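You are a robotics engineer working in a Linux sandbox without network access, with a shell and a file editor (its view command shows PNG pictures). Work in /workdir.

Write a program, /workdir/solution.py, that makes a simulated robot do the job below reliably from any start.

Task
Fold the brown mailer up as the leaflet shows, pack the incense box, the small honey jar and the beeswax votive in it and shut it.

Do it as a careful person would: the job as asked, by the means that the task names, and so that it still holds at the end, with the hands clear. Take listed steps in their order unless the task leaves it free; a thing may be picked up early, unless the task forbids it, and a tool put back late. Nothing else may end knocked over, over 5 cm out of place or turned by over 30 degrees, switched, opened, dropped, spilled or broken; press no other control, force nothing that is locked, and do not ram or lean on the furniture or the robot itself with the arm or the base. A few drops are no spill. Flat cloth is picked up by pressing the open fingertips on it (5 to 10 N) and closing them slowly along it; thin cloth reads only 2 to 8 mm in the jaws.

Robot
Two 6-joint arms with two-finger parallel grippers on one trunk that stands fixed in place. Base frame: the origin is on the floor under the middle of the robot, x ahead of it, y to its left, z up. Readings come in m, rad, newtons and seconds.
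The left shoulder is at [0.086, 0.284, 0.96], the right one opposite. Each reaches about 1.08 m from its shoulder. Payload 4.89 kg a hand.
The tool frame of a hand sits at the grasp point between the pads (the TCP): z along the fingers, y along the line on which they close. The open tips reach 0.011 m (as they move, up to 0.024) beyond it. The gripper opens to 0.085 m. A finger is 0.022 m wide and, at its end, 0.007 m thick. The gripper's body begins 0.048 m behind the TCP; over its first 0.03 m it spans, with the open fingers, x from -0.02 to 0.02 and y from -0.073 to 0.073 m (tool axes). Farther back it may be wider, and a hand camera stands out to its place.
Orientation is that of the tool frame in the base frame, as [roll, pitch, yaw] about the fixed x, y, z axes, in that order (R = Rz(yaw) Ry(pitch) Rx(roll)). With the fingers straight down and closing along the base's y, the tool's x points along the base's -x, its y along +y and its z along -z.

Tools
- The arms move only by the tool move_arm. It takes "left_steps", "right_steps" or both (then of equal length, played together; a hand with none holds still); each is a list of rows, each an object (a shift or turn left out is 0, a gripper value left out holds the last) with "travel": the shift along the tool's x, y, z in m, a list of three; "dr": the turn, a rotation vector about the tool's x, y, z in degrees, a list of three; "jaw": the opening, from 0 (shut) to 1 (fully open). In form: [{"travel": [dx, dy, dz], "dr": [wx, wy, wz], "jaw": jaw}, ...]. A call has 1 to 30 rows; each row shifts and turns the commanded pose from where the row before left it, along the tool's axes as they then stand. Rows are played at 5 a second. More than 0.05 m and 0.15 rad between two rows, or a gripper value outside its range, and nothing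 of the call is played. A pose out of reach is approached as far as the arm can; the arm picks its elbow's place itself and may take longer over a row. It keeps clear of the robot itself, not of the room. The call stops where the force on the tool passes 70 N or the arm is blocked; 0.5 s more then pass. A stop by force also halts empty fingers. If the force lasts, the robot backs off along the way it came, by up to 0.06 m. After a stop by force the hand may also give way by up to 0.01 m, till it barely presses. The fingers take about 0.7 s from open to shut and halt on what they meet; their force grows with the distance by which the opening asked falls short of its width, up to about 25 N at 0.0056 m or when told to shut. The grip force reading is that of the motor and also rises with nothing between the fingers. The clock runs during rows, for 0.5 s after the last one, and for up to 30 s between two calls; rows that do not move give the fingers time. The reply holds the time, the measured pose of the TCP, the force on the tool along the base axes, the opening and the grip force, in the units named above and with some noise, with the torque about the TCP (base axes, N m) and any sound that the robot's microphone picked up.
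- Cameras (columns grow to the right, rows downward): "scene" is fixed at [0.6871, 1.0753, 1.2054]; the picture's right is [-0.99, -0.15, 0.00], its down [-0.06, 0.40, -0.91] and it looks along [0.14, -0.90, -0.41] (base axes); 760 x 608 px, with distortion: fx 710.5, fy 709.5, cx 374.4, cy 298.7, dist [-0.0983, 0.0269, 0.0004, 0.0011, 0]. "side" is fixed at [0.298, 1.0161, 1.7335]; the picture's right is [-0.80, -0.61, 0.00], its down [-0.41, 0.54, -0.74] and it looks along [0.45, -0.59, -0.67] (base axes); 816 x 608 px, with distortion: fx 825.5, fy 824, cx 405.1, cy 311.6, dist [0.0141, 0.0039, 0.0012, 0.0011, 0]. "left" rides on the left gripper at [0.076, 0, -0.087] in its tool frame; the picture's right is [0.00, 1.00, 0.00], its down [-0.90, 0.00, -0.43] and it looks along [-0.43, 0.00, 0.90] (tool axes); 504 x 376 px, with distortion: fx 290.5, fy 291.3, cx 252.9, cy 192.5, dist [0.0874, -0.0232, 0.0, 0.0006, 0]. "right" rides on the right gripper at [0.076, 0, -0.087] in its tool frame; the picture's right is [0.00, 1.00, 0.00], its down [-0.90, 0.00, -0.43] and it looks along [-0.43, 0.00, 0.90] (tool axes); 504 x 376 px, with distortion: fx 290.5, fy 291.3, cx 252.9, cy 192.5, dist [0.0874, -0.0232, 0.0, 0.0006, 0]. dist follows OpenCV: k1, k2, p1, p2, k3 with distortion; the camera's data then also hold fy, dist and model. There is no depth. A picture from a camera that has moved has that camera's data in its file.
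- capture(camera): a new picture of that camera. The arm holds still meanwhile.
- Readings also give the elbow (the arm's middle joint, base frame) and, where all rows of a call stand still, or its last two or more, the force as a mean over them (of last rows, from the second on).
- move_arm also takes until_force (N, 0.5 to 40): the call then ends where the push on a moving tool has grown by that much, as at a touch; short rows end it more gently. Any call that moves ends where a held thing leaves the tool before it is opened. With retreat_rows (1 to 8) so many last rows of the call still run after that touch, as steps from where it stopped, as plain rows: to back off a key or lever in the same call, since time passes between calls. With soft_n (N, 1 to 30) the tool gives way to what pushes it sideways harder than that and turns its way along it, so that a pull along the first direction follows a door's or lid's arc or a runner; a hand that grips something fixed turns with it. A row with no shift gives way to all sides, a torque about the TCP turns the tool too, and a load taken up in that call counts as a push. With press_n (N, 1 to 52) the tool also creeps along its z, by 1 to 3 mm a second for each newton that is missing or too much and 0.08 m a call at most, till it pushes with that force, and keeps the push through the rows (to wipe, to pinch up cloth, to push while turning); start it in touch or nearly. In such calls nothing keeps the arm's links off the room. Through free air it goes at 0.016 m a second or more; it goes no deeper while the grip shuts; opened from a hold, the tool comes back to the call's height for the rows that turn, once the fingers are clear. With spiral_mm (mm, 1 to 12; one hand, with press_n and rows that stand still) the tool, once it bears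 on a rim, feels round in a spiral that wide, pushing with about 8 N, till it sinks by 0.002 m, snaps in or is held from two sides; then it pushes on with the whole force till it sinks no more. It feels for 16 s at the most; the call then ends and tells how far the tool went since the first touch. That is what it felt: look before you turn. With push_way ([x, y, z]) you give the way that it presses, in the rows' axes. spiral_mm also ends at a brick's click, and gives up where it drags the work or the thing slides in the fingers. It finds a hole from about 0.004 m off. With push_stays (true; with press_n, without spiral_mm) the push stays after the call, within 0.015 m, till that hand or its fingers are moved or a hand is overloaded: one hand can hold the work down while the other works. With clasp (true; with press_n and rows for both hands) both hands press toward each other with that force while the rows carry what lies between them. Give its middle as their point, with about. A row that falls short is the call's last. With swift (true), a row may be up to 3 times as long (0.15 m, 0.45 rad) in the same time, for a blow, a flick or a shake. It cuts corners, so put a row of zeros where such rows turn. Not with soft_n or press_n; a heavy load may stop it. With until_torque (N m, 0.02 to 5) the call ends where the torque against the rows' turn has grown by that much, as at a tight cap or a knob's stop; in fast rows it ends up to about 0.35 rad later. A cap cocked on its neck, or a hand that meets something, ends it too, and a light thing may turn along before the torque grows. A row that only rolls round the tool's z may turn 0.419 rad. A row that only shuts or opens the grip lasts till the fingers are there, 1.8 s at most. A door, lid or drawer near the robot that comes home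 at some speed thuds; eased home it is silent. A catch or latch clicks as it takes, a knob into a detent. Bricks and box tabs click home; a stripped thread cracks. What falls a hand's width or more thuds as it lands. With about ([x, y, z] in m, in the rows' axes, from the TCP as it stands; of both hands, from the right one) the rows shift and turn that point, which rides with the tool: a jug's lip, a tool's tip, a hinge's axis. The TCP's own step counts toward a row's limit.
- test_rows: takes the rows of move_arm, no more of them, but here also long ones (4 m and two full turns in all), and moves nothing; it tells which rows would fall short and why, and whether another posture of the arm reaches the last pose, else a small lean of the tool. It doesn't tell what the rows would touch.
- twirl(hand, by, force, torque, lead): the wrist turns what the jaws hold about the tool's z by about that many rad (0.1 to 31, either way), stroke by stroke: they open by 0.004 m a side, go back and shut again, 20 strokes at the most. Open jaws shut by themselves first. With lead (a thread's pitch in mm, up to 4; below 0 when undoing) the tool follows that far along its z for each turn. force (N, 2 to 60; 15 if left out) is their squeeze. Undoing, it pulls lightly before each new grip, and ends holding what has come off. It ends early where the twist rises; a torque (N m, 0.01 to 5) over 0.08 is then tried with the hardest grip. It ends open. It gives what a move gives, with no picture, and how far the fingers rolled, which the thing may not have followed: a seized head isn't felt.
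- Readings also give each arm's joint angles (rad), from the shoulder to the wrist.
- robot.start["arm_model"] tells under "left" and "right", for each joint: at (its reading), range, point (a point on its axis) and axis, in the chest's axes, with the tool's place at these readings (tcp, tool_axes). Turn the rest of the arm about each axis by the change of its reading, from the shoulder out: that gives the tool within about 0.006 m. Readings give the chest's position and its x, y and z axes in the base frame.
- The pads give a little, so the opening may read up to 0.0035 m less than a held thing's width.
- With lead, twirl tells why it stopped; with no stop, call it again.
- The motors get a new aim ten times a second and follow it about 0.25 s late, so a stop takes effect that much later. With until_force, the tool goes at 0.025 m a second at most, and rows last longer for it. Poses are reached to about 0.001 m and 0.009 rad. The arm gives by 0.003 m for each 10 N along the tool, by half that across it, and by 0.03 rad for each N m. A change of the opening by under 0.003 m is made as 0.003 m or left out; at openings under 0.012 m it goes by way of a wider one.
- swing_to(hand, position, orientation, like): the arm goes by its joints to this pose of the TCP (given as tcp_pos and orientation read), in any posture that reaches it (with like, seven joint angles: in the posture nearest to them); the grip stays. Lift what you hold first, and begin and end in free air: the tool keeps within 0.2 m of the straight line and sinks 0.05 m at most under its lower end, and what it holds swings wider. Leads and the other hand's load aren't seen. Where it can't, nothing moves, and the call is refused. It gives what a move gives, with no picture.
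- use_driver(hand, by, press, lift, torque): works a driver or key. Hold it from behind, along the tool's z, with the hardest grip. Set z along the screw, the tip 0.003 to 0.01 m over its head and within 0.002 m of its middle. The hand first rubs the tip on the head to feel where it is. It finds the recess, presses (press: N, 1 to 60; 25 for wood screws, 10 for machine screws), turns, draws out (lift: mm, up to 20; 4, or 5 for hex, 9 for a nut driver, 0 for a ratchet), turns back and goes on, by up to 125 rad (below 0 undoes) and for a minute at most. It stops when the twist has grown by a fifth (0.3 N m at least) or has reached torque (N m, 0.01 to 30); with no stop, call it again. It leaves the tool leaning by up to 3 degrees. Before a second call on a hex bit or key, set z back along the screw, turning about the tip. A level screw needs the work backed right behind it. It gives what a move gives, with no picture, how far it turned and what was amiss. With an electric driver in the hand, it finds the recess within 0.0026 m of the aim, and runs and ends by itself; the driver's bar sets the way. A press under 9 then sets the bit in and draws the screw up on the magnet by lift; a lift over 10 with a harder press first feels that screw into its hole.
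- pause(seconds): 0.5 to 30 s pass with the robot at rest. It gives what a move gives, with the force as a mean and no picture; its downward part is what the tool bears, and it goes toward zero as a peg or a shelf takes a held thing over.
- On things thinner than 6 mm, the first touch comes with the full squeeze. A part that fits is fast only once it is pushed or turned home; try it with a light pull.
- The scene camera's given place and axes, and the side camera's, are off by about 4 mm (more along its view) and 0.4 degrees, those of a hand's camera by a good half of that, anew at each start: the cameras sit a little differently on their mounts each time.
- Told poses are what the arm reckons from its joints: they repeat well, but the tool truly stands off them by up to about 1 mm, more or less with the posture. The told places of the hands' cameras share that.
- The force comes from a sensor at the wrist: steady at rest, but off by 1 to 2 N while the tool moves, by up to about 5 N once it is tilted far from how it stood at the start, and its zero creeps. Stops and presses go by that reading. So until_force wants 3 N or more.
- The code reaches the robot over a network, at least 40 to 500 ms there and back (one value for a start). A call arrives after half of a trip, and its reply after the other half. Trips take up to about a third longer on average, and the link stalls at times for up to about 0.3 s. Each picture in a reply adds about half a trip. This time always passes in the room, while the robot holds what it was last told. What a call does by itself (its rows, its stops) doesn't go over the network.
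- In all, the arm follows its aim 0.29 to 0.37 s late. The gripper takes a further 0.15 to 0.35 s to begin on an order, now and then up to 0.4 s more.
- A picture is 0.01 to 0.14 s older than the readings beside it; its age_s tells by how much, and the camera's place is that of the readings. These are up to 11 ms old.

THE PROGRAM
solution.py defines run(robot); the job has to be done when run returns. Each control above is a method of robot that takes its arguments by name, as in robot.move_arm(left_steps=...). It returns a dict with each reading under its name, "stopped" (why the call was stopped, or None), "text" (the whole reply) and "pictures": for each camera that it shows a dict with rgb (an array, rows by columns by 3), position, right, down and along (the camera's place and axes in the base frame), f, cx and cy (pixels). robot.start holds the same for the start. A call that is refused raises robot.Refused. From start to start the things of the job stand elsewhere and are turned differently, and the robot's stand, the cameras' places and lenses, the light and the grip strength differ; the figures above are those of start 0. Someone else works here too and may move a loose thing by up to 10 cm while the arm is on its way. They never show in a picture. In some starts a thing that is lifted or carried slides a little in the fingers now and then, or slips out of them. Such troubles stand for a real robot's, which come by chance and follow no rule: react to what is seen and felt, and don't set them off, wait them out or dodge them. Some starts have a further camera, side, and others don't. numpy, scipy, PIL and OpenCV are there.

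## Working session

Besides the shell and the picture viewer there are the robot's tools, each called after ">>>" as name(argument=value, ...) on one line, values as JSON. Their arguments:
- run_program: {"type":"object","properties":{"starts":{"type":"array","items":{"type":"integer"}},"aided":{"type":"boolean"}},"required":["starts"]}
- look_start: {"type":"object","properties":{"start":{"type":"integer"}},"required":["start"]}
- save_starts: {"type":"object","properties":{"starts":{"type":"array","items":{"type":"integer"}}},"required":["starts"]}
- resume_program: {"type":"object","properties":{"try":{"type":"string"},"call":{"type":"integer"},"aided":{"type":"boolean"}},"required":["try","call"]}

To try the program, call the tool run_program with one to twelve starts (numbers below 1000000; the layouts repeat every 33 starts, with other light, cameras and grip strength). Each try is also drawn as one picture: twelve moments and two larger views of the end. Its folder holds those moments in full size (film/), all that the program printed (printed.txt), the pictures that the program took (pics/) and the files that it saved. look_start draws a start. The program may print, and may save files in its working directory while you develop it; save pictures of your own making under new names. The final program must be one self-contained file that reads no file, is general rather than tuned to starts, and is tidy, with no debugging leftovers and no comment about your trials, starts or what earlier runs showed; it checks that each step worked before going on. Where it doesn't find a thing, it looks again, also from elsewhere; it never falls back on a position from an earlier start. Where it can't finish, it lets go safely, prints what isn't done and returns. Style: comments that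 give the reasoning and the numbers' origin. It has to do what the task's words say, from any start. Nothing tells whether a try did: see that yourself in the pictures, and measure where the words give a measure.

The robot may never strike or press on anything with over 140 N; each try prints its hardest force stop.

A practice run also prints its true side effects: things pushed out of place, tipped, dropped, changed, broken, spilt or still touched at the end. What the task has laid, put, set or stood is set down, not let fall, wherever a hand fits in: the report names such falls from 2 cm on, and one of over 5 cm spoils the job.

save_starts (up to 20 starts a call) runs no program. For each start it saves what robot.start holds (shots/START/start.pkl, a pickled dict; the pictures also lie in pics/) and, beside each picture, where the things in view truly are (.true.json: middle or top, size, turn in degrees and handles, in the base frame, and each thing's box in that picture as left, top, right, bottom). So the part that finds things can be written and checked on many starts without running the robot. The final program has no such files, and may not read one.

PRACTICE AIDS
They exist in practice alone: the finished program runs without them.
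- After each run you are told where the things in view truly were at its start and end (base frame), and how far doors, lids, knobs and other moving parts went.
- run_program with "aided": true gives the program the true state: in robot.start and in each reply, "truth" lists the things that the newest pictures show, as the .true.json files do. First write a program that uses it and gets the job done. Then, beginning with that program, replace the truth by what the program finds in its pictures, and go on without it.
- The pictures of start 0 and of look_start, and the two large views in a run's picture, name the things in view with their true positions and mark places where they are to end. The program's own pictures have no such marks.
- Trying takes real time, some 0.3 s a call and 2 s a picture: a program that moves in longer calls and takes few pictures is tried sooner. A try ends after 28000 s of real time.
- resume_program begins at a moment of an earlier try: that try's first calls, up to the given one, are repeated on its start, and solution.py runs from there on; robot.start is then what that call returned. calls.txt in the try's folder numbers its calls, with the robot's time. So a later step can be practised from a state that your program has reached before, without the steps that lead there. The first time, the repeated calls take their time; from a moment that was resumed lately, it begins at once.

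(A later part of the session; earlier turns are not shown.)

```bash
cd /workdir && cat dev/poses.py && sed -n 1,330p dev/job.py
```

```text
# ---------------------------------------------------------------- poses of the hands, in the mailer's frame
DOWN, ACROSS = aim(-Z, Y), aim(-Z, -Y)
LID_CREASE = np.array([0, HALF_WIDTH, WALL + CARD / 2])


def leaning(toward, degrees, roll=0.0):
    """A hand that points down, its back end leant toward a level direction; unrolled, its camera is on that side."""
    axis = np.cross(Z, toward)
    return rot(axis, degrees) @ aim(-Z, -axis) @ rot(Z, roll)


def mirror(s, poses):
    """Poses for the mailer's +x side, taken to the side s."""
    flip = np.array([s, 1.0, 1.0])
    return [(p * flip, R * flip[:, None] * [1, s, 1], *gap) for p, R, *gap in poses]


def under_edge(fold, length, slope, x, bite=13.0):
    """The knot at which a panel's free edge lies on the fingers' upper side, `bite` from their tips."""
    d = slope - fold
    return fold, length - bite * cosd(d) + 11 * sind(d), CARD / 2 + bite * sind(d) + 11 * cosd(d), slope, x


def on_wall(fold, x, radius=54.0):
    slope = min(88.0, fold - 35.0)
    return fold, radius - 11 * sind(fold - slope), CARD / 2 + 10.5 * cosd(fold - slope), slope, x


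def sweep(end, knots, step=7.0):
    """Poses of shut fingers that push the back (end = 1) or front (end = -1) wall round its crease.

    Each knot holds the wall's angle, the tips' distance from the crease along the wall and off its mid-plane, the
    slope of the hand, counted like the angle, and the tips' x.
    """
    hinge, flat, axis, poses = np.array([0, end * HALF_WIDTH, CARD / 2]), end * Y, end * X, []
    for a, b in zip(knots, knots[1:]):
        count = int(np.ceil(max(abs(b[0] - a[0]) / step, 1)))
        for fold, radius, off, slope, x in np.linspace(a, b, count + 1)[int(bool(poses)):]:
            R = aim(-(rot(axis, slope) @ flat), axis)
            poses.append((hinge + X * x + rot(axis, fold) @ (flat * radius - Z * off) - R[:, 2] * tip_reach(0), R, 0.0))
    return poses


def ear_pose(end, fold):
    """Shut fingers low on the back (end = 1) or front (end = -1) ear."""
    k = (fold + 15) / 163
    R = leaning(heading(45 - 90 * k), 38, 45) if end > 0 else leaning(heading(70 * k - 70), 38, 90)
    along, out = heading(-end * fold), heading(end * (90 - fold))
    return touching(np.array([EAR_HINGE, end * HALF_WIDTH, 14]) + along * 38 + out * CARD / 2, R, -out), R, 0.0


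def on_inner_wall(outer, top, distance):
    """A point on the inner wall's outside, that far from its crease, and the normal there."""
    R, t = panel_frames({"right outer wall": outer, "right wall top": top / 2, "right inner wall": top / 2})["right inner wall"]
    return R @ [HALF_LENGTH + WALL + WALL_TOP + distance, 0, -CARD / 2] + t, -R[:, 2]


FINGERS = np.array([[sx * x, sy * y, -back] for back in range(0, 38, 2) for sx in (-1, 1) for sy in (-1, 1)
                    for x, y in ((11, 7), (7.5, 13 if back > 7 else 7))])


def side_pose(outer, top):
    """Shut fingers that come from the front, under the inner wall's edge at first and then on its face."""
    fold = outer + top
    point, out = on_inner_wall(outer, top, 42)
    R = leaning(heading(np.interp(fold, [15, 90], [-90, -55])), np.interp(fold, [15, 90, 195], [48, 55, 25]))
    inward = Y * np.interp(fold, [15, 90], [-46, -30])
    points = FINGERS @ R.T + inward
    lead = np.max(points[points[:, 1] > -49] @ -out)
    return point + inward + out * lead - R[:, 2] * tip_reach(0), R, 0.0


def roll_pose(outer, top, astride):
    """Open fingers, one on the inner wall, set as they must be to have the other on the outer wall at top = astride."""
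    down = np.interp(astride, [110, 150], [37, 47])
    across = np.array([HALF_LENGTH + CARD / 2 + 1, 0, WALL + CARD / 2 - down]) - on_inner_wall(90, astride, down)[0]
    gap = np.linalg.norm(across)
    R = aim(np.cross(-across, Y), -across) @ rot(Y, -12)
    return on_inner_wall(outer, top, down)[0] + across / 2 - R[:, 2] * tip_reach(gap), R, gap


def flap_crease(lid):
    return LID_CREASE + rot(X, lid) @ Z * LID


def flap_pose(lid, flap, tips, x, gap=0.0):
    """Fingers on both faces of the tuck flap, their tips that far short of its crease."""
    turn = rot(X, lid + flap)
    return flap_crease(lid) + X * x + turn @ Z * (tips + tip_reach(CARD)), turn @ ACROSS, gap


def wing_pose(fold):
    """Shut fingers on the outside of the upright lid's wing."""
    R = leaning(heading(25 - 75 * fold / 165), 50, 90)
    along, out = heading(-fold), heading(90 - fold)
    return touching(LID_CREASE + X * WING_HINGE + Z * 58 + along * 40 + out * CARD / 2, R, -out), R, 0.0


def wall_top_pose():
    """Spread fingertips on the outer edge of the side wall's top, where the lid and its wing pass them by."""
    R = leaning(X, 20)
    return np.array([HALF_LENGTH + 4.5, 0, WALL + CARD - 1]) - R[:, 2] * tip_reach(70), R, 70.0


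def behind_pose(lid, on_lid, gap, lean):
    """Open fingers, leaning that much toward the front, the rear tip on the lid's outside."""
    R = rot(X, lean) @ ACROSS
    return flap_crease(lid) + rot(X, lid) @ [0, CARD / 2, -on_lid] + R @ [0, gap / 2, -tip_reach(gap)], R, gap


def astride_pose(lid, flap, on_lid, on_flap):
    """Open fingers over the flap's crease, one tip on the lid and one on the flap, each that far from the crease."""
    rear = flap_crease(lid) + rot(X, lid) @ [0, CARD / 2, -on_lid]
    front = flap_crease(lid) + rot(X, lid + flap) @ [0, CARD / 2, on_flap]
    gap = np.linalg.norm(front - rear)
    R = aim(np.cross(X, front - rear), front - rear)
    return (rear + front) / 2 - R[:, 2] * tip_reach(gap), R, gap


GRIP_HEIGHT = {INCENSE: 17.0, VOTIVE: 22.0, JAR: 29.0}


def grasp_pose(name, foot, toward, lean, width):
    """The hand on a thing that stands at `foot`, its back end leant toward that heading."""
    R = leaning(heading(toward), lean)
    return foot + Z * GRIP_HEIGHT[name] + R[:, 2] * (8 - tip_reach(width)), R


def hand_outline(gap):
    """Points on the fingers, the knuckles, the body and the camera, in the tool frame."""
    t = tip_reach(gap)
    pairs = [(x, gap / 2 + y, t - back) for x in (-11, 0, 11) for y, back in ((0, 0), (7, 0), (13, 8), (13, 35), (31, 42))]
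    pairs += [(-20, 73, -60), (20, 73, -60), (0, 40, -100), (40, 0, -100), (-55, 20, -85), (66, 16, -84), (99, 16, -84), (99, 16, -116)]
    return np.array([(x, s * y, z) for x, y, z in pairs for s in (-1, 1)])


def distance_to_path(points, path):
    """How far level points lie from a chain of straight pieces."""
    points, path = np.asarray(points, float)[..., None, :2], np.asarray(path, float)[:, :2]
    along = path[1:] - path[:-1]
    share = (((points - path[:-1]) * along).sum(-1) / ((along ** 2).sum(-1) + 1e-9)).clip(0, 1)
    return np.linalg.norm(points - path[:-1] - share[..., None] * along, axis=-1).min(-1)


# ---------------------------------------------------------------- the bench
GIVE = 2.4
PIVOT, SWEEP = np.array([0, 25.0, 0]), 258.0
SIGN = {"left": 1, "right": -1}


def other(hand):
    return HANDS[hand == "left"]


class Bench:
    """What is known about the table and the things on it, and how the hands get about and look there."""

    def __init__(self, robot):
        self.robot, self.arms = robot, Arms(robot)
        self.cameras = {h: Camera() for h in HANDS}
        self.mailer, self.goods, self.views = {"z": USUAL_TABLE}, {}, []
        self.edge = self.lane = None

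    @property
    def table(self):
        return self.mailer["z"]

    @property
    def place(self):
        return Place(*(self.mailer[k] for k in ("x", "y", "yaw", "z")))

    @property
    def hands(self):
        """The nearer arm, which gets the longer reaches, and the other one."""
        return HANDS if self.lane > 0 else HANDS[::-1]

    def fold(self, name):
        return self.mailer.get(name, 0.0)

    def side_of(self, hand):
        """+1 if that arm is on the side of the mailer's +x."""
        return 1 if self.place.R[1, 0] * SIGN[hand] > 0 else -1

    def hand_for(self, point):
        return HANDS[int(point[1] < self.lane)]

    def world(self, hand, poses):
        return self.place.path(mirror(self.side_of(hand), poses))

    def play(self, hand, poses, **options):
        return self.arms.move({hand: self.world(hand, poses)}, **options)

    def travel(self, targets, height=None):
        """Up to that height over the table, across and down again; targets is {hand: (place, axes, gap)}."""
        z = self.table + (height or (275 if self.fold("back wall") > 20 else 120))
        paths = {}
        for h, (p, R, gap) in targets.items():
            p0, R0 = self.arms.goal[h]
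            paths[h] = [(np.r_[p0[:2], max(p0[2], z)], R0), (np.r_[p[:2], max(p[2], z)], R, gap), (p, R)]
        self.arms.move({h: [(within_reach(h, p, R), R, gap) for p, R, gap in rows[:-1]] + rows[-1:]
                        for h, rows in self.arms.rows(paths, 35.0).items()})

    def approach(self, hand, pose, height=None):
        self.travel({hand: self.world(hand, [pose])[0]}, height)

    def aside(self, *hands):
        self.travel({h: (np.array([self.edge - 70, self.lane + SIGN[h] * 330, self.table + 300]), DOWN, None) for h in hands})

    def press(self, spots, force):
        """Set fingertips down with that force; spots is {hand: (the TCP's place at the touch, axes, gap)}."""
        arms = self.arms
        self.travel({h: (p + Z * 8, R, gap) for h, (p, R, gap) in spots.items()})
        zero = {h: arms.force(h) for h in spots}
        arms.move({h: [(p - Z, R)] for h, (p, R, _) in spots.items()}, step=4)
        for _ in range(6):
            felt = {h: arms.force(h) - zero[h] for h in spots}
            if all(f[2] > 0.85 * force and np.hypot(*f[:2]) < 1.5 + 0.12 * force for f in felt.values()):
                break
            steps = {h: np.r_[f[:2] * 0.25, -min((force - f[2]) / GIVE, 4 if f[2] < 2 else 14)] for h, f in felt.items()}
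            arms.move({h: [(arms.goal[h][0] + d, arms.goal[h][1])] for h, d in steps.items()}, step=5)
        self.note("pressed", *spots)
        if any(f[2] < 0.5 * force or abs(arms.pose(h)[0][2] - spots[h][0][2]) > 10 for h, f in felt.items()):
            raise Trouble("the fingertips didn't land where they should")

    def lift(self, *hands, by=40):
        arms = self.arms
        arms.move({h: [(within_reach(h, arms.pose(h)[0] + Z * up, arms.goal[h][1]), arms.goal[h][1]) for up in (3, by)] for h in hands})

    def drag(self, ways, force):
        """Pressed fingertips take what lies under them along; ways is {hand: [(point, axes), ...]}. Gives the height felt."""
        arms = self.arms
        self.press({h: (touching(*way[0], -Z), way[0][1], 0.0) for h, way in ways.items()}, force)
        arms.move({h: [(p + arms.goal[h][0] - way[0][0], R) for p, R in way[1:]] for h, way in ways.items()}, step=15)
        felt = np.mean([(tip_corners(0) @ R.T + p)[:, 2].min() for p, R in map(arms.pose, ways)])
        self.lift(*ways)
        return felt

    def withdraw(self):
        """Free both hands from whatever they touch: loosen a grip and draw back along the fingers."""
        arms = self.arms
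        for h in HANDS:
            p, R = arms.pose(h)
            if arms.opening(h) > arms.gap[h] + 1.5:
                arms.move({h: [(p, R, arms.opening(h) + 12)] * 3})
        for h in sorted(HANDS, key=lambda h: -arms.pose(h)[0][2]):
            p, R = arms.pose(h)
            if p[2] < self.table + 270:
                arms.go(h, within_reach(h, p - R[:, 2] * 60, R), R, step=15)

    # ------------------------------------------------------------ looking
    def glance(self, *hands):
        arms = self.arms
        arms.move({h: [arms.goal[h]] for h in hands})
        return [View(self.robot.capture(camera=h)["pictures"][h], self.cameras[h], (*arms.pose(h), arms.opening(h))) for h in hands]

    def surveys(self):
        """Sets of four pictures from high up, each of which covers all that the arms can reach."""
        for x in (656.0, 600.0, 720.0):
            self.views = []
            for y in (170, 520):
                self.travel({h: (np.array([x, SIGN[h] * y, self.table + 395]), leaning(-X, 7), 85.0) for h in HANDS}, 300)
                self.views += self.glance(*HANDS)
            yield self.views

    def find_things(self):
        for views in self.surveys():
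            guess, _ = search_mailer(views, self.mailer, np.arange(-180, 180, 5), np.arange(500, 1150, 6), np.arange(-750, 750, 6))
            state, agree, share = fit(views, mailer_shape, guess, {"x": 20, "y": 20, "z": 25, "yaw": 5}, card_maps)
            if agree > 150 and share > 0.4:
                self.mailer = state
                self.goods.update(find_goods(views, state, list(GOODS), *REACH))
                self.edge = self.edge or table_edge(views, self.table)
                if len(self.goods) == len(GOODS) and self.edge:
                    self.lane = 100.0 * np.sign(state["y"])
                    self.note(f"found {share:.2f}")
                    return
        raise Trouble("the flat mailer, the three goods and the table's edge weren't all found")

    def look(self, choices=None):
        """Measure where the mailer stands and how its folds are; `choices` lists the angles that a fold may now have."""
        for shift in ((0, 0, 0), (-60, 0, 60), (40, 0, 40)):
            self.travel({h: (np.array([self.edge + 121, self.lane + SIGN[h] * 115, self.table + 315]) + shift,
                             rot(X, -14 * SIGN[h]) @ DOWN, 85.0) for h in HANDS})
            self.views = self.glance(*HANDS)
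            if state := locate_mailer(self.views, self.mailer, choices or {}):
                self.mailer = state
                self.note("look")
                return
        raise Trouble("the mailer is lost from sight")

    def calibrate(self):
        """A camera's error on its mount turns with the hand, so turned views of one blank tell it from the blank's place."""
        views = list(self.views)
        for turn, y, z in ((80, 190, 190), (-80, 175, 170)):
            self.travel({h: (np.array([self.edge + 135, self.lane + SIGN[h] * y, self.table + z]), rot(Z, -SIGN[h] * turn) @ DOWN, 85.0)
                         for h in HANDS})
            views += self.glance(*HANDS)
        state, _, share = fit(views, mailer_shape, self.mailer, {"x": 10, "y": 10, "yaw": 3}, card_maps, calibrate=True)
        if share < 0.7:
            for camera in self.cameras.values():
                camera.mount = np.zeros(6)
            raise Trouble("the pictures of the blank don't agree")
        self.mailer, self.edge = state, table_edge(views[:2], self.table) or self.edge
        self.note(f"calibrated {share:.2f}")


# ---------------------------------------------------------------- the goods
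PACKING_LEAN = 10.0
SLOTS = {INCENSE: (-25.0, 4.0), VOTIVE: (0.0, 20.0), JAR: (50.0, -11.0)}
TRAY = [((s * 100, 0, 0), (5.5, 54, 65)) for s in (-1, 1)] + [((0, -HALF_WIDTH, 0), (105, 2, 63)), ((0, HALF_WIDTH, 0), (148, 4, 222))]
Grasp = namedtuple("Grasp", "hand toward lean width gap")


def radius_of(name):
    return np.linalg.norm(GOODS[name][0], axis=1).max()


class Packer(Bench):
    def foot(self, name):
        return np.array([self.goods[name]["x"], self.goods[name]["y"], self.table + CARD * self.in_tray(name)])

    def in_tray(self, name):
        x, y, _ = self.place.local([self.goods[name]["x"], self.goods[name]["y"], 0])
        return self.fold("left inner wall") > 45 and abs(x) < HALF_LENGTH and abs(y) < HALF_WIDTH

    def stowed(self, name):
        """Whether the thing stands in the tray clear of where the wings and the flap go down."""
        x, y, _ = self.place.local(_corners(good_shape(name)(self.goods[name]))).T
        return self.in_tray(name) and abs(x).max() < WING_HINGE - 3 and y.min() > 9 - HALF_WIDTH

    def clearance(self, points, but):
        """How near each point is to the tray, and to the goods but that one."""
        points = np.asarray(points, float)
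        gaps = [np.full(points.shape[:-1], np.inf)]
        for name in self.goods.keys() - {but}:
            inside = Place(*self.foot(name)[:2], self.goods[name]["yaw"], self.foot(name)[2]).local(points)
            half = np.r_[np.max(GOODS[name][0], 0), GOODS[name][1]]
            gaps.append(np.linalg.norm(np.maximum(abs(inside) - half, 0), axis=-1))
        if self.fold("back wall") > 20:
            gaps += [np.linalg.norm(np.maximum(abs(self.place.local(points) - middle) - half, 0), axis=-1) for middle, half in TRAY]
        return np.min(gaps, 0)

    def plan_grasp(self, name, hand, packing=False):
        """The best way for that hand to take a thing, or None; to pack, only one lean and width will do."""
        foot, yaw, width = self.foot(name), self.goods[name]["yaw"], GOODS[name][2]
        ways = [(t, width) for t in range(0, 360, 10)]
        if name == INCENSE:
            ways = [(yaw, width), (yaw + 180, width)] + ([] if packing else [(yaw + 90, 70.0), (yaw - 90, 70.0)])
        options = []
        for (toward, width), lean, spare in product(ways, [PACKING_LEAN] if packing else [10, 20, 30, 38], (28, 9)):
            p, R = grasp_pose(name, foot, toward, lean, width)
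            if not all(reachable(hand, p + d, R) for d in (-Z * 5, R[:, 2] * 8 + Z * 55, R[:, 2] * -80 + Z * 20)):
                continue
            gap, q = min(width + spare, 85.0), joints_for(hand, p, R)
            clear = self.clearance([hand_outline(gap) @ R.T + p - R[:, 2] * back for back in (0, 20, 45, 80)], name).min()
            if clear > 1 and abs(q[5]) < 2.6:
                cost = lean / 12 + abs(q[5]) + max(18 - clear, 0) / 4 + (width > 60) * 1.5 + max(0.8 - q[2], 0) * 4 + (spare < 20) * 3
                options.append((cost, Grasp(hand, wrap(toward), lean, width, gap)))
        return min(options)[1] if options else None

    def find_again(self, name):
        """Look for one of the goods about the mailer, then all over the table."""
        self.look()
        for views in chain([self.views], self.surveys()):
            if found := find_good(views, self.mailer, name, *REACH):
                self.goods[name] = found
                self.note(f"refound {name} {found['merit']:.2f}")
                return
        raise Trouble(f"the {name} is lost from sight")

    def grasp(self, name, plan):
        """Look at the thing from close by and take it; False if it wasn't where the plan had it."""
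        arms, (hand, toward, lean, width, gap), was = self.arms, plan, self.goods[name]
        p, R = grasp_pose(name, self.foot(name), toward, lean, width)
        self.aside(other(hand))
        self.travel({hand: (p - R[:, 2] * 80 + Z * 20, R, 85.0)})
        now = find_good(self.glance(hand), self.mailer, name, *(np.arange(-150, 151, 3) + was[k] for k in "xy"))
        if now is None:
            self.find_again(name)
            return False
        self.goods[name], turned = now, wrap(2 * (now["yaw"] - was["yaw"])) / 2
        self.note(f"close look at {name} {now['merit']:.2f}")
        if np.hypot(now["x"] - was["x"], now["y"] - was["y"]) > 9 or abs(turned) > 8:
            return False
        p, R = grasp_pose(name, self.foot(name), toward + turned, lean, width)
        arms.move({hand: [(p - R[:, 2] * back, R, gap) for back in (70, 55, 55)]})
        if arms.go(hand, p, step=5, until_force=6):
            arms.rest(hand, width - 8, rows=4)
            self.note(f"gripped {name}", hand)
            if width - 4.5 < arms.opening(hand) < width + 3:
                return True
            arms.rest(hand, gap, rows=3)
        arms.shift(hand, -R[:, 2] * 60)
        return False

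    def carry(self, name, plan, way, toward):
        """Take the held thing's foot through the points of `way`, stand it on the last and let go; False if it slipped."""
        arms, hand = self.arms, plan.hand
        p, R = grasp_pose(name, way[-1], toward, plan.lean, plan.width)
        start, R0 = arms.goal[hand]
        path = [(start + way[0] - self.foot(name), R0), *((p + point - way[-1], R) for point in way[1:-1])]
        stood = True
        try:
            arms.move({hand: path}, step=30, carrying=True)
            if arms.opening(hand) < plan.width - 4.5:
                raise Slip(f"the {name} left the fingers")
            if arms.go(hand, p + Z * 12, step=5, until_force=6, carrying=True):
                arms.go(hand, p - Z * 8, step=1.5, until_force=3, carrying=True)
            self.note(f"set {name} {arms.pose(hand)[0][2] - p[2]:.1f}", hand)
            if arms.pose(hand)[0][2] > p[2] + 20:
                # It met something on the way down, so it goes back to where it came from.
                stood = False
                arms.move({hand: path[::-1]}, step=30, carrying=True)
                arms.go(hand, start - Z * 8, step=2.5, until_force=4, carrying=True)
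        except Slip:
            self.note("slip")
            stood = False
        arms.rest(hand, plan.width + 7, rows=4)
        self.lift(hand, by=50)
        if stood:
            self.goods[name].update(x=way[-1][0], y=way[-1][1], yaw=toward + 90 * (plan.width > 60))
        return stood

    def carrying_height(self, name, way):
        """A thing that slips should have little way to fall, so it stays low unless another stands in the way."""
        crowded = any(distance_to_path(self.foot(n), way) < 115 and not self.in_tray(n) for n in self.goods if n != name)
        return Z * (52 if crowded else 14)

    def slide(self, name, to):
        """Draw a thing that can't be gripped where it stands by the fingertips on its top; False if there is no way to."""
        by = to - self.foot(name)
        top = self.foot(name) + Z * GOODS[name][1] + unit(by) * (15 if name == INCENSE else 0)
        options = []
        for hand, toward, lean in product(HANDS, range(0, 360, 15), (10, 30, 48)):
            R = leaning(heading(toward), lean)
            poses = [(touching(top + by * k, R, -Z), R) for k in (0, 0.5, 1)]
            if all(reachable(hand, p + Z * up, R) for p, _ in poses for up in (-8, 10)) and abs(joints_for(hand, *poses[0])[5]) < 2.6:
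                clear = self.clearance([hand_outline(0) @ R.T + p + Z * up for p, _ in poses for up in (0, 30, 60)], name).min()
                options += [(lean / 12 + max(18 - clear, 0) / 4 + (hand != self.hand_for(top)) * 9, hand, toward, lean)] * int(clear > 2)
        if not options:
            return False
        _, hand, toward, lean = min(options)
        R, holder = leaning(heading(toward), lean), other(hand)
        self.note(f"slide {name} {min(options)} by {by}")
        self.aside(*HANDS)
        if self.in_tray(name):
            self.press({holder: self.world(holder, [wall_top_pose()])[0]}, 20)
        self.drag({hand: [(top, R), (top + by, R)]}, 6)
        self.find_again(name)
        return True

    def parking_spots(self, name, keep_off):
        """Bare spots of table, nearest first, from which the thing can be packed; keep_off(points) rules others out."""
        views, radius = self.views if len(self.views) == 4 else next(self.surveys()), radius_of(name)
        spots = grid(np.arange(self.edge + 70, 1000, 15), np.arange(-750, 750, 15), self.table).reshape(-1, 3)
        ring = np.array([heading(t) * r for t in range(0, 360, 30) for r in (radius / 2, radius + 22)])
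        bare = carve(views, spots[:, None] + ring, lambda v: ~v.table).mean(1) < -0.9
        spots = spots[bare & ~keep_off(spots) & (self.clearance(spots, name) > radius + 55)]
        spots = spots[np.argsort(np.linalg.norm(spots - self.foot(name), axis=1) + 0.5 * spots[:, 0])]
        return [s for s in spots if reachable(self.hand_for(s), *grasp_pose(name, s + X * 25 + Z * 60, 180, PACKING_LEAN, 45))]

    def park(self, name, keep_off):
        """One go at bringing the thing to a free spot."""
        foot, spots = self.foot(name), self.parking_spots(name, keep_off)
        plans = {h: self.plan_grasp(name, h) for h in HANDS}
        for spot in spots:
            if plan := plans[self.hand_for(spot)]:
                # Held across its length, the incense box has to be set down with the hand turned aside.
                toward = 180 if plan.width < 60 else 90 * SIGN[plan.hand]
                low = self.carrying_height(name, [foot, spot])
                passing = self.clearance(np.linspace(foot, spot, 30) + low, name)
                if reachable(plan.hand, *grasp_pose(name, spot + Z * 55, toward, plan.lean, plan.width)) and passing.min() > min(passing[0] - 3, 60 - low[2]):
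```

```bash
cd /workdir && sed -n 330,700p dev/job.py
```

```text
                if reachable(plan.hand, *grasp_pose(name, spot + Z * 55, toward, plan.lean, plan.width)) and passing.min() > min(passing[0] - 3, 60 - low[2]):
                    self.note(f"park {name} {plan} at {spot}")
                    if self.grasp(name, plan) and not self.carry(name, plan, [self.foot(name) + low, spot + low, spot], toward):
                        self.find_again(name)
                    return
        for spot in spots:
            to = foot + unit(spot - foot) * min(np.linalg.norm(spot - foot), 90)
            passing = self.clearance(np.linspace(foot, to, 10), name)
            if passing.min() > min(passing[0] - 3, radius_of(name) + 5) and self.slide(name, to):
                return
        raise Trouble(f"the {name} can't be brought to a free spot")

    def swept(self, points, radius):
        """Which points the blank comes nearer to than that, as it slides to the lane and is turned there."""
        near = distance_to_path(points, [(self.edge + 100, self.lane), (self.edge + 175, self.lane)]) < SWEEP + radius
        if self.fold("back wall") > 20:
            return near
        outline = _corners(mailer_shape(self.mailer))[::3, :2]
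        by = np.array([self.edge + 130, self.lane]) - self.place.at(PIVOT)[:2]
        return near | (distance_to_path(np.asarray(points)[..., None, :2] - outline, [(0, 0), by]).min(-1) < radius)

    def clear_room(self):
        """Move aside those goods that stand where the blank and the hands have to go."""
        for name, seen in find_goods(self.views, self.mailer, list(GOODS), *REACH).items():
            if seen["merit"] > 0.5 and 15 < np.hypot(*(seen[k] - self.goods[name][k] for k in "xy")) < 130:
                self.note(f"retry: {name} moved")
                self.goods[name] = seen
        for _ in range(12):
            names = [n for n in GOODS if self.swept(self.foot(n), radius_of(n) + 12)]
            if not names:
                return
            name = min(names, key=lambda n: self.goods[n]["x"])
            self.park(name, lambda spots: self.swept(spots, radius_of(name) + 30))
        raise Trouble("the goods couldn't be moved out of the way")

    def pack(self, name, side):
        """Stand the thing in its slot; the tray is filled toward the given side, along the mailer's x."""
        for _ in range(10):
            P, inside = self.place, self.in_tray(name)
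            here, slot = P.local(self.foot(name)), P.at([side * SLOTS[name][0], SLOTS[name][1], CARD])
            hand = self.hand_for(self.foot(name))
            plan = self.plan_grasp(name, hand, packing=True)
            if inside and not plan:
                if not self.slide(name, P.at([here[0] * 0.2, 4, CARD])):
                    raise Trouble(f"the {name} can't be reached in the tray")
            elif not plan or not inside and abs(here[0]) < 200:
                self.park(name, lambda spots: abs(spots[:, 1] - self.lane) < 260)
            elif self.grasp(name, plan):
                self.note(f"pack {name} {plan}")
                foot = self.foot(name)
                if inside:
                    way = [foot + Z * 14, slot + Z * 14, slot]
                else:
                    # The hand passes the upright lid's wing on its outside, rises there and crosses the side wall.
                    wide, over = self.side_of(hand) * 245, Z * (WALL + 15)
                    way = [foot, P.at([wide, here[1], 0]) if abs(here[0]) < 245 else foot, P.at([wide, 0, 0])]
                    way = [*(np.array(way) + self.carrying_height(name, way)), way[-1] + Z * CARD + over, slot + over, slot]
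                stood = self.carry(name, plan, way, P.yaw - 90)
                if stood and name == INCENSE:
                    self.push_to_end(hand, side)
                self.find_again(name)
                if stood and self.stowed(name):
                    return
        raise Trouble(f"the {name} couldn't be packed")

    def push_to_end(self, hand, side):
        """The knuckles don't fit beside the end wall, so shut fingers push the incense box the rest of the way."""
        R = leaning(-Y, PACKING_LEAN)
        tips = [(np.array([side * x, SLOTS[INCENSE][1], z]) - R[:, 2] * tip_reach(0), R, 0.0)
                for x, z in ((14, 60), (14, 60), (14, 12), (-29, 12), (-22, 12), (-22, 70))]
        self.arms.move({hand: self.place.path(tips[:2])})
        self.arms.move({hand: self.place.path(tips[2:4])}, step=6, until_force=6)
        self.note("pushed", hand)
        self.arms.move({hand: self.place.path(tips[4:])}, step=15)


# ---------------------------------------------------------------- the job
FLATTEN = 162.0


class Job(Packer):
    def until(self, done, action, choices=None, tries=3):
        """Do the action and look, again and again till done() holds."""
        trouble = "it didn't stay"
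        for _ in range(tries):
            try:
                action()
            except Trouble as error:
                trouble = error
                self.note(f"retry after: {error}")
                self.withdraw()
            self.look(choices)
            if done():
                return
            self.note("retry?")
        raise Trouble(trouble)

    def lay_lid_forward(self):
        """Bring the flat blank to the lane and turn its lid out over the table's edge."""
        def way():
            start, turn = self.place.at(PIVOT + Z * CARD), wrap(90 - self.mailer["yaw"])
            return start, np.array([self.edge + (175 if abs(turn) < 50 else 130), self.lane, start[2]]), turn

        def near(x, y, yaw):
            start, to, turn = way()
            return all(abs(np.r_[(to - start)[:2], turn]) < (x, y, yaw))

        def bring():
            start, to, _ = way()
            hand = self.hand_for(start) if abs(start[1] - self.lane) > 45 else self.hands[0]
            felt = self.drag({hand: [(start, DOWN), (start + (to - start) * 1.12, DOWN)]}, 14)
            self.mailer.update(x=self.mailer["x"] + to[0] - start[0], y=self.mailer["y"] + to[1] - start[1], z=felt - CARD)

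        def swivel():
            self.clear_room()
            if not near(80, 60, 360):
                return bring()
            start, to, turn = way()
            stroke = np.clip(turn * 1.25, -70, 70)
            steps = [(start + (to - start) * k, rot(Z, stroke * (k - 0.5))) for k in np.linspace(0, 1, 2 + int(abs(stroke) / 5))]
            self.drag({h: [(middle + R @ Y * SIGN[h] * 120, R @ DOWN) for middle, R in steps] for h in HANDS}, 14)
            yaw = self.mailer["yaw"] + stroke / 1.3
            self.mailer.update(zip("xy", to - rot(Z, yaw) @ PIVOT), yaw=yaw)

        self.until(lambda: near(70, 45, 360), bring, tries=5)
        self.until(lambda: self.cameras["left"].mount.any(), self.calibrate)
        self.until(lambda: near(7, 15, 3), swivel, tries=12)

    def move_by_flap(self, x, within=11):
        """Take the upright tuck flap from above and slide the mailer till its front faces the robot, that far on the table."""
        arms, hand, goal = self.arms, self.hands[0], Place(self.edge + x, self.lane, -90, self.table)

        def there():
            return abs(wrap(goal.yaw - self.place.yaw)) < 3 and all(abs(self.place.origin - goal.origin)[:2] < (within, 15))

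        def flap(state):
            R, t = panel_frames(state)["tuck flap"]
            return R @ [0, HALF_WIDTH + WALL + LID + 34, 0] + t

        def slide():
            P, turn = self.place, wrap(goal.yaw - self.place.yaw)
            # A free back wall sags to the outer end of its play as the mailer is drawn along by it.
            after = {**self.mailer, "x": goal.origin[0], "y": self.lane, "yaw": goal.yaw}
            if self.fold("left inner wall") < 45:
                after["back wall"] = min(self.fold("back wall"), 86.0)
            start, end = P.at(flap(self.mailer)), goal.at(flap(after))
            paths = [[(start + (end - start) * k, rot(Z, P.yaw + t * k + roll) @ DOWN) for k in np.linspace(0, 1, 2 + int(abs(t) / 15))]
                     for roll in (0, 180) for t in (turn, turn - np.sign(turn) * 360) if abs(t) < 200]
            path = min(paths, key=lambda path: max(abs(joints_for(hand, *pose)[5]) for pose in path))
            self.aside(other(hand))
            self.travel({hand: (*path[0], 85.0)})
            self.pinch(hand)
            arms.move({hand: path}, step=20)
            arms.move({hand: [(*path[-1], gap) for gap in (20, 60, 60)]})
            self.mailer = after

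        if not there():
            self.until(there, slide, tries=5)

    def pinch(self, hand, thickness=CARD):
        self.arms.move({hand: [(*self.arms.goal[hand], min(gap, self.arms.gap[hand])) for gap in (40, 15, 0, 0, 0)]})
        self.note("pinch", hand)
        if abs(self.arms.opening(hand) - thickness) > 1.5 + thickness / 10:
            raise Trouble("the card isn't between the fingers")

    def stroke(self, hand, end, there, back, arrive=True):
        """Come up along the fingers, sweep through the knots `there`, dwell, ease off through `back` and draw away."""
        arms = self.arms
        there, back = (self.place.path(sweep(end, knots)) for knots in (there, [there[-1], *back]))
        before, after = ((p - R[:, 2] * 20, R, 0.0) for p, R, _ in (there[0], back[-1]))
        if arrive:
            self.travel({hand: (before[0] - X * 10, *before[1:])}, 100)
        arms.move({hand: [before, *there]}, step=25)
        for _ in range(6):
            if (short := arms.pose(hand)[0][2] - there[-1][0][2]) < 0.7 or arms.force(hand)[2] > 45:
                break
            arms.shift(hand, -Z * min(short + 1, 4))
        arms.rest(hand, rows=4)
        self.note("bent", *HANDS)
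        arms.move({hand: [*back, after]}, step=30)

    def raise_long_wall(self, end):
        which, (pusher, holder) = "back" if end > 0 else "front", self.hands
        ears = [f"{side} {which} ear" for side in HANDS]

        def bend():
            s = self.side_of(holder)
            R, x = leaning(self.place.R @ X * s, 36), s * (55 if end > 0 else 60)
            self.aside(pusher)
            self.press({holder: (touching(self.place.at([s * 140, -24 if end > 0 else 8, CARD]), R, -Z), R, 0.0)}, 32)
            over, back = [on_wall(125, x), on_wall(FLATTEN, x, 51)], [on_wall(125, x), on_wall(72, x)]
            self.mailer[which + " wall"] = 94.0
            if end > 0:
                self.stroke(pusher, end, [*(under_edge(f, 218, 30, x) for f in (-3, 15, 30)), (55, 200, 11, 30, x), (132, 198, 9, 85, x)],
                            [(52, 200, 12, 22, x)])
                self.stroke(pusher, end, [on_wall(55, x), *over], back, arrive=False)
            else:
                self.stroke(pusher, end, [*(under_edge(f, WALL, 42, x) for f in (-8, 17, 42)), on_wall(77, x), *over], back)
            self.arms.shift(pusher, -X * 40)
            self.lift(holder)

        self.clear_room()
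        self.mailer.update(dict.fromkeys(ears, -40.0))
        self.until(lambda: self.fold(which + " wall") > 86, bend, {which + " wall": (0, 40, 70, 94), **dict.fromkeys(ears, (0, -40))})

    def hold_base(self, hand):
        R = rot(Y, 12) @ rot(X, 10) @ aim(-Z, -X)
        self.press({hand: self.world(hand, [(touching(np.array([40.0, 0, CARD]), R, -Z), R, 0.0)])[0]}, 20)

    def fold_ears(self, hand):
        ears = {1: f"{hand} back ear", -1: f"{hand} front ear"}

        def bend():
            self.aside(hand)
            self.hold_base(other(hand))
            for end, away in ((1, np.array([45.0, 15, 15])), (-1, np.array([0.0, -25, 15]))):
                there = [ear_pose(end, fold) for fold in np.linspace(-60, 155, 15)]
                back = [ear_pose(end, fold) for fold in (130, 110, 90, 70)]
                self.approach(hand, (there[0][0] + away, there[0][1], 0.0), 110)
                self.play(hand, there + there[-1:] * 3, step=25)
                self.note("ear", *HANDS)
                self.play(hand, back + [(back[-1][0] + [60, -5 * end, 25], back[-1][1], 0.0)])
            self.aside(hand)

        self.clear_room()
        self.move_by_flap(25)
        self.until(lambda: min(map(self.fold, ears.values())) > 68, bend, dict.fromkeys(ears.values(), (-40, 20, 84)))

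    def fold_side(self, hand):
        arms, holder = self.arms, other(hand)
        astride, R, _ = roll_pose(90, 180, 180)
        parts = [f"{hand} {part}" for part in ("outer wall", "wall top", "inner wall")]

        def hold():
            if self.fold(f"{holder} inner wall") < 45:
                return self.hold_base(holder)
            # On the base the knuckles would land on the finished wall, so that wall is gripped instead.
            self.approach(holder, (astride + Z * 35, R, 30.0))
            self.play(holder, [(astride + Z * 4, R, 30.0)], until_force=6)
            self.pinch(holder, WALL_TOP + CARD)
            arms.shift(holder, -Z * 2)

        def roll():
            self.aside(hand)
            hold()
            there = [side_pose(f, 0) for f in np.linspace(-4, 90, 10)] + [side_pose(90, f) for f in np.linspace(15, 105, 7)]
            back = [side_pose(*f) for f in ((90, 80), (88, 55), (65, 50), (38, 45))]
            self.approach(hand, (there[0][0] - Y * 25, there[0][1], 0.0), 100)
            self.play(hand, there + there[-1:] * 3, step=25)
            self.note("side over", *HANDS)
            self.play(hand, back + [(back[-1][0] + [25, -25, 10], back[-1][1], 0.0)])
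            there = [roll_pose(f, 55, 80) for f in (30, 50, 70, 90)]
            self.approach(hand, there[0], 150)
            arms.clicks = 0
            self.play(hand, there + [roll_pose(90, f, f) for f in range(80, 161, 10)], step=20)
            self.note("rolled", *HANDS)
            for _ in range(3):
                self.play(hand, [(astride + Z * 3, R, 14.0)] + [(astride + Z * 4, R, 0.0)] * 3)
                self.note("pinched", hand)
                for depth in range(6, 28, 4) if arms.opening(hand) < 10.5 else ():
                    self.play(hand, [(astride - Z * depth, R, 0.0)] * 2, step=4)
                    self.note(f"down {depth}", hand)
                    if arms.clicks >= 2 or arms.force(hand)[2] > 54:
                        break
                arms.go(hand, arms.pose(hand)[0], step=8)
                if arms.clicks >= 2:
                    self.mailer.update(dict.fromkeys([*parts, f"{hand} front ear", f"{hand} back ear", "back wall", "front wall"], 90.0))
                    return self.withdraw()
                self.play(hand, [(astride, R, 24.0)] * 2)
            raise Trouble(f"the {hand} wall's tabs didn't click home")

        self.clear_room()
        self.until(lambda: self.fold(parts[2]) > 80 and self.fold(parts[0]) > 80, roll, {parts[0]: (0, 45, 90), parts[1]: (0, 45, 90)})

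    def pack_all(self):
        self.move_by_flap(102, 15)
        # The tray is filled from its far end toward the jar's side, so that nothing is carried over what is in it.
        side = self.side_of(self.hand_for(self.foot(JAR)))
        for name in (INCENSE, VOTIVE, JAR, INCENSE, VOTIVE):
            if not self.stowed(name):
                self.pack(name, side)
            for packed in filter(self.in_tray, GOODS):
                self.goods[packed] = find_good(self.views, self.mailer, packed, *REACH) or self.goods[packed]
        if not all(map(self.stowed, GOODS)):
            raise Trouble("the goods don't stand clear of the lid")

    def fold_wing(self, hand):
        holder, wing = other(hand), f"{hand} lid wing"

        def bend():
            self.aside(hand)
            p, R, _ = flap_pose(0, 0, -11, 25)
            self.approach(holder, (p + Z * 40, R, 60.0))
            self.play(holder, [(p, R, 60.0)], until_force=5)
            self.pinch(holder)
            there = [wing_pose(f) for f in np.linspace(-10, 168, 15)]
            back = [wing_pose(f) for f in (140, 120, 100, 80, 72)]
            self.approach(hand, (there[0][0] + [20, 15, 15], there[0][1], 0.0), 170)
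            self.play(hand, there + there[-1:] * 3, step=25)
            self.note("wing over", *HANDS)
            self.play(hand, back + [(back[-1][0] + [50, 0, 20], back[-1][1], 0.0)])
            self.aside(hand)
            self.play(holder, [(p, R, 30.0), (p, R, 40.0), (p + Z * 90, R, 40.0)])

        self.until(lambda: self.fold(wing) > 84, bend, {wing: (0, 45, 90)})

    def hold_tray(self):
        self.aside(self.hands[0])
        self.press({self.hands[1]: self.world(self.hands[1], [wall_top_pose()])[0]}, 22)

    def bend_flap(self):
        hand, holder = self.hands

        def bend():
            now = np.array([self.fold("lid"), self.fold("tuck flap")])
            self.hold_tray()
            self.approach(hand, flap_pose(*now, 52, 0, 60.0))
            self.play(hand, [flap_pose(*now, 22, 0, 60.0)])
            self.pinch(hand)
            # The lid is leant back meanwhile: with the hand level, the forearm's end would meet the table's edge.
            self.play(hand, [flap_pose(*f, 22, 0) for f in [*np.linspace(now, (-32, 114), 15), *[(-32, 114)] * 3]])
            self.note("flap bent", *HANDS)
            self.play(hand, [flap_pose(*f, 22, 0) for f in np.linspace((-32, 114), (0, 62), 8)])
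            self.play(hand, [flap_pose(0, 62, 22, 0, gap) for gap in (20, 40, 40)] + [flap_pose(0, 62, 70, 0, 40)])
            self.lift(holder)

        self.until(lambda: self.fold("tuck flap") > 48, bend, {"tuck flap": (0, 30, 60)})

    def shut(self):
        hand = self.hands[0]

        def tuck():
            now = self.fold("lid")
            self.hold_tray()
            start = np.clip(now + 4, 40, 48)
            behind = [behind_pose(lid, np.interp(lid, [0, 40], [14, 25]), 72, -13) for lid in np.linspace(min(now, 50) - 9, start, 6)]
            self.approach(hand, behind[0])
            self.play(hand, behind, step=15)
            self.note("wings in", *HANDS)
            self.play(hand, [astride_pose(*f) for f in np.linspace((start, 58, 25, 35), (50, 126, 30, 30), 7)], step=8, turn=5)
            self.note("astride", *HANDS)
            self.play(hand, [astride_pose(lid, 126, 30, 30) for lid in (58, 66)], step=8, turn=5)
            self.note("flap in", *HANDS)
            self.play(hand, [behind_pose(67, 30, 50, 25)] * 2
                      + [behind_pose(lid, d, 50, 15) for lid, d in ((74, 27), (81, 24), (90, 22), (97, 22), (97, 22))], step=5)
            self.note("home", *HANDS)
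            self.lift(*HANDS)
            self.mailer["tuck flap"] = 88.0

        self.until(lambda: self.fold("lid") > 75, tuck, {"lid": (0, 30, 48, 70, 90), "tuck flap": (56, 88)})

    def steps(self):
        first, second = (lambda: self.hands[0]), (lambda: self.hands[1])
        return [("find", self.find_things), ("clear", self.clear_room), ("lay", self.lay_lid_forward),
                ("back", lambda: self.raise_long_wall(1)), ("turn", lambda: self.move_by_flap(25, 9)),
                ("front", lambda: self.raise_long_wall(-1)),
                ("ears1", lambda: self.fold_ears(second())), ("ears2", lambda: self.fold_ears(first())),
                ("side1", lambda: self.fold_side(first())), ("side2", lambda: self.fold_side(second())),
                ("pack", self.pack_all), *((h + " wing", lambda h=h: self.fold_wing(h)) for h in HANDS),
                ("flap", self.bend_flap), ("shut", self.shut)]

    def note(self, tag, *hands):
        pass
```

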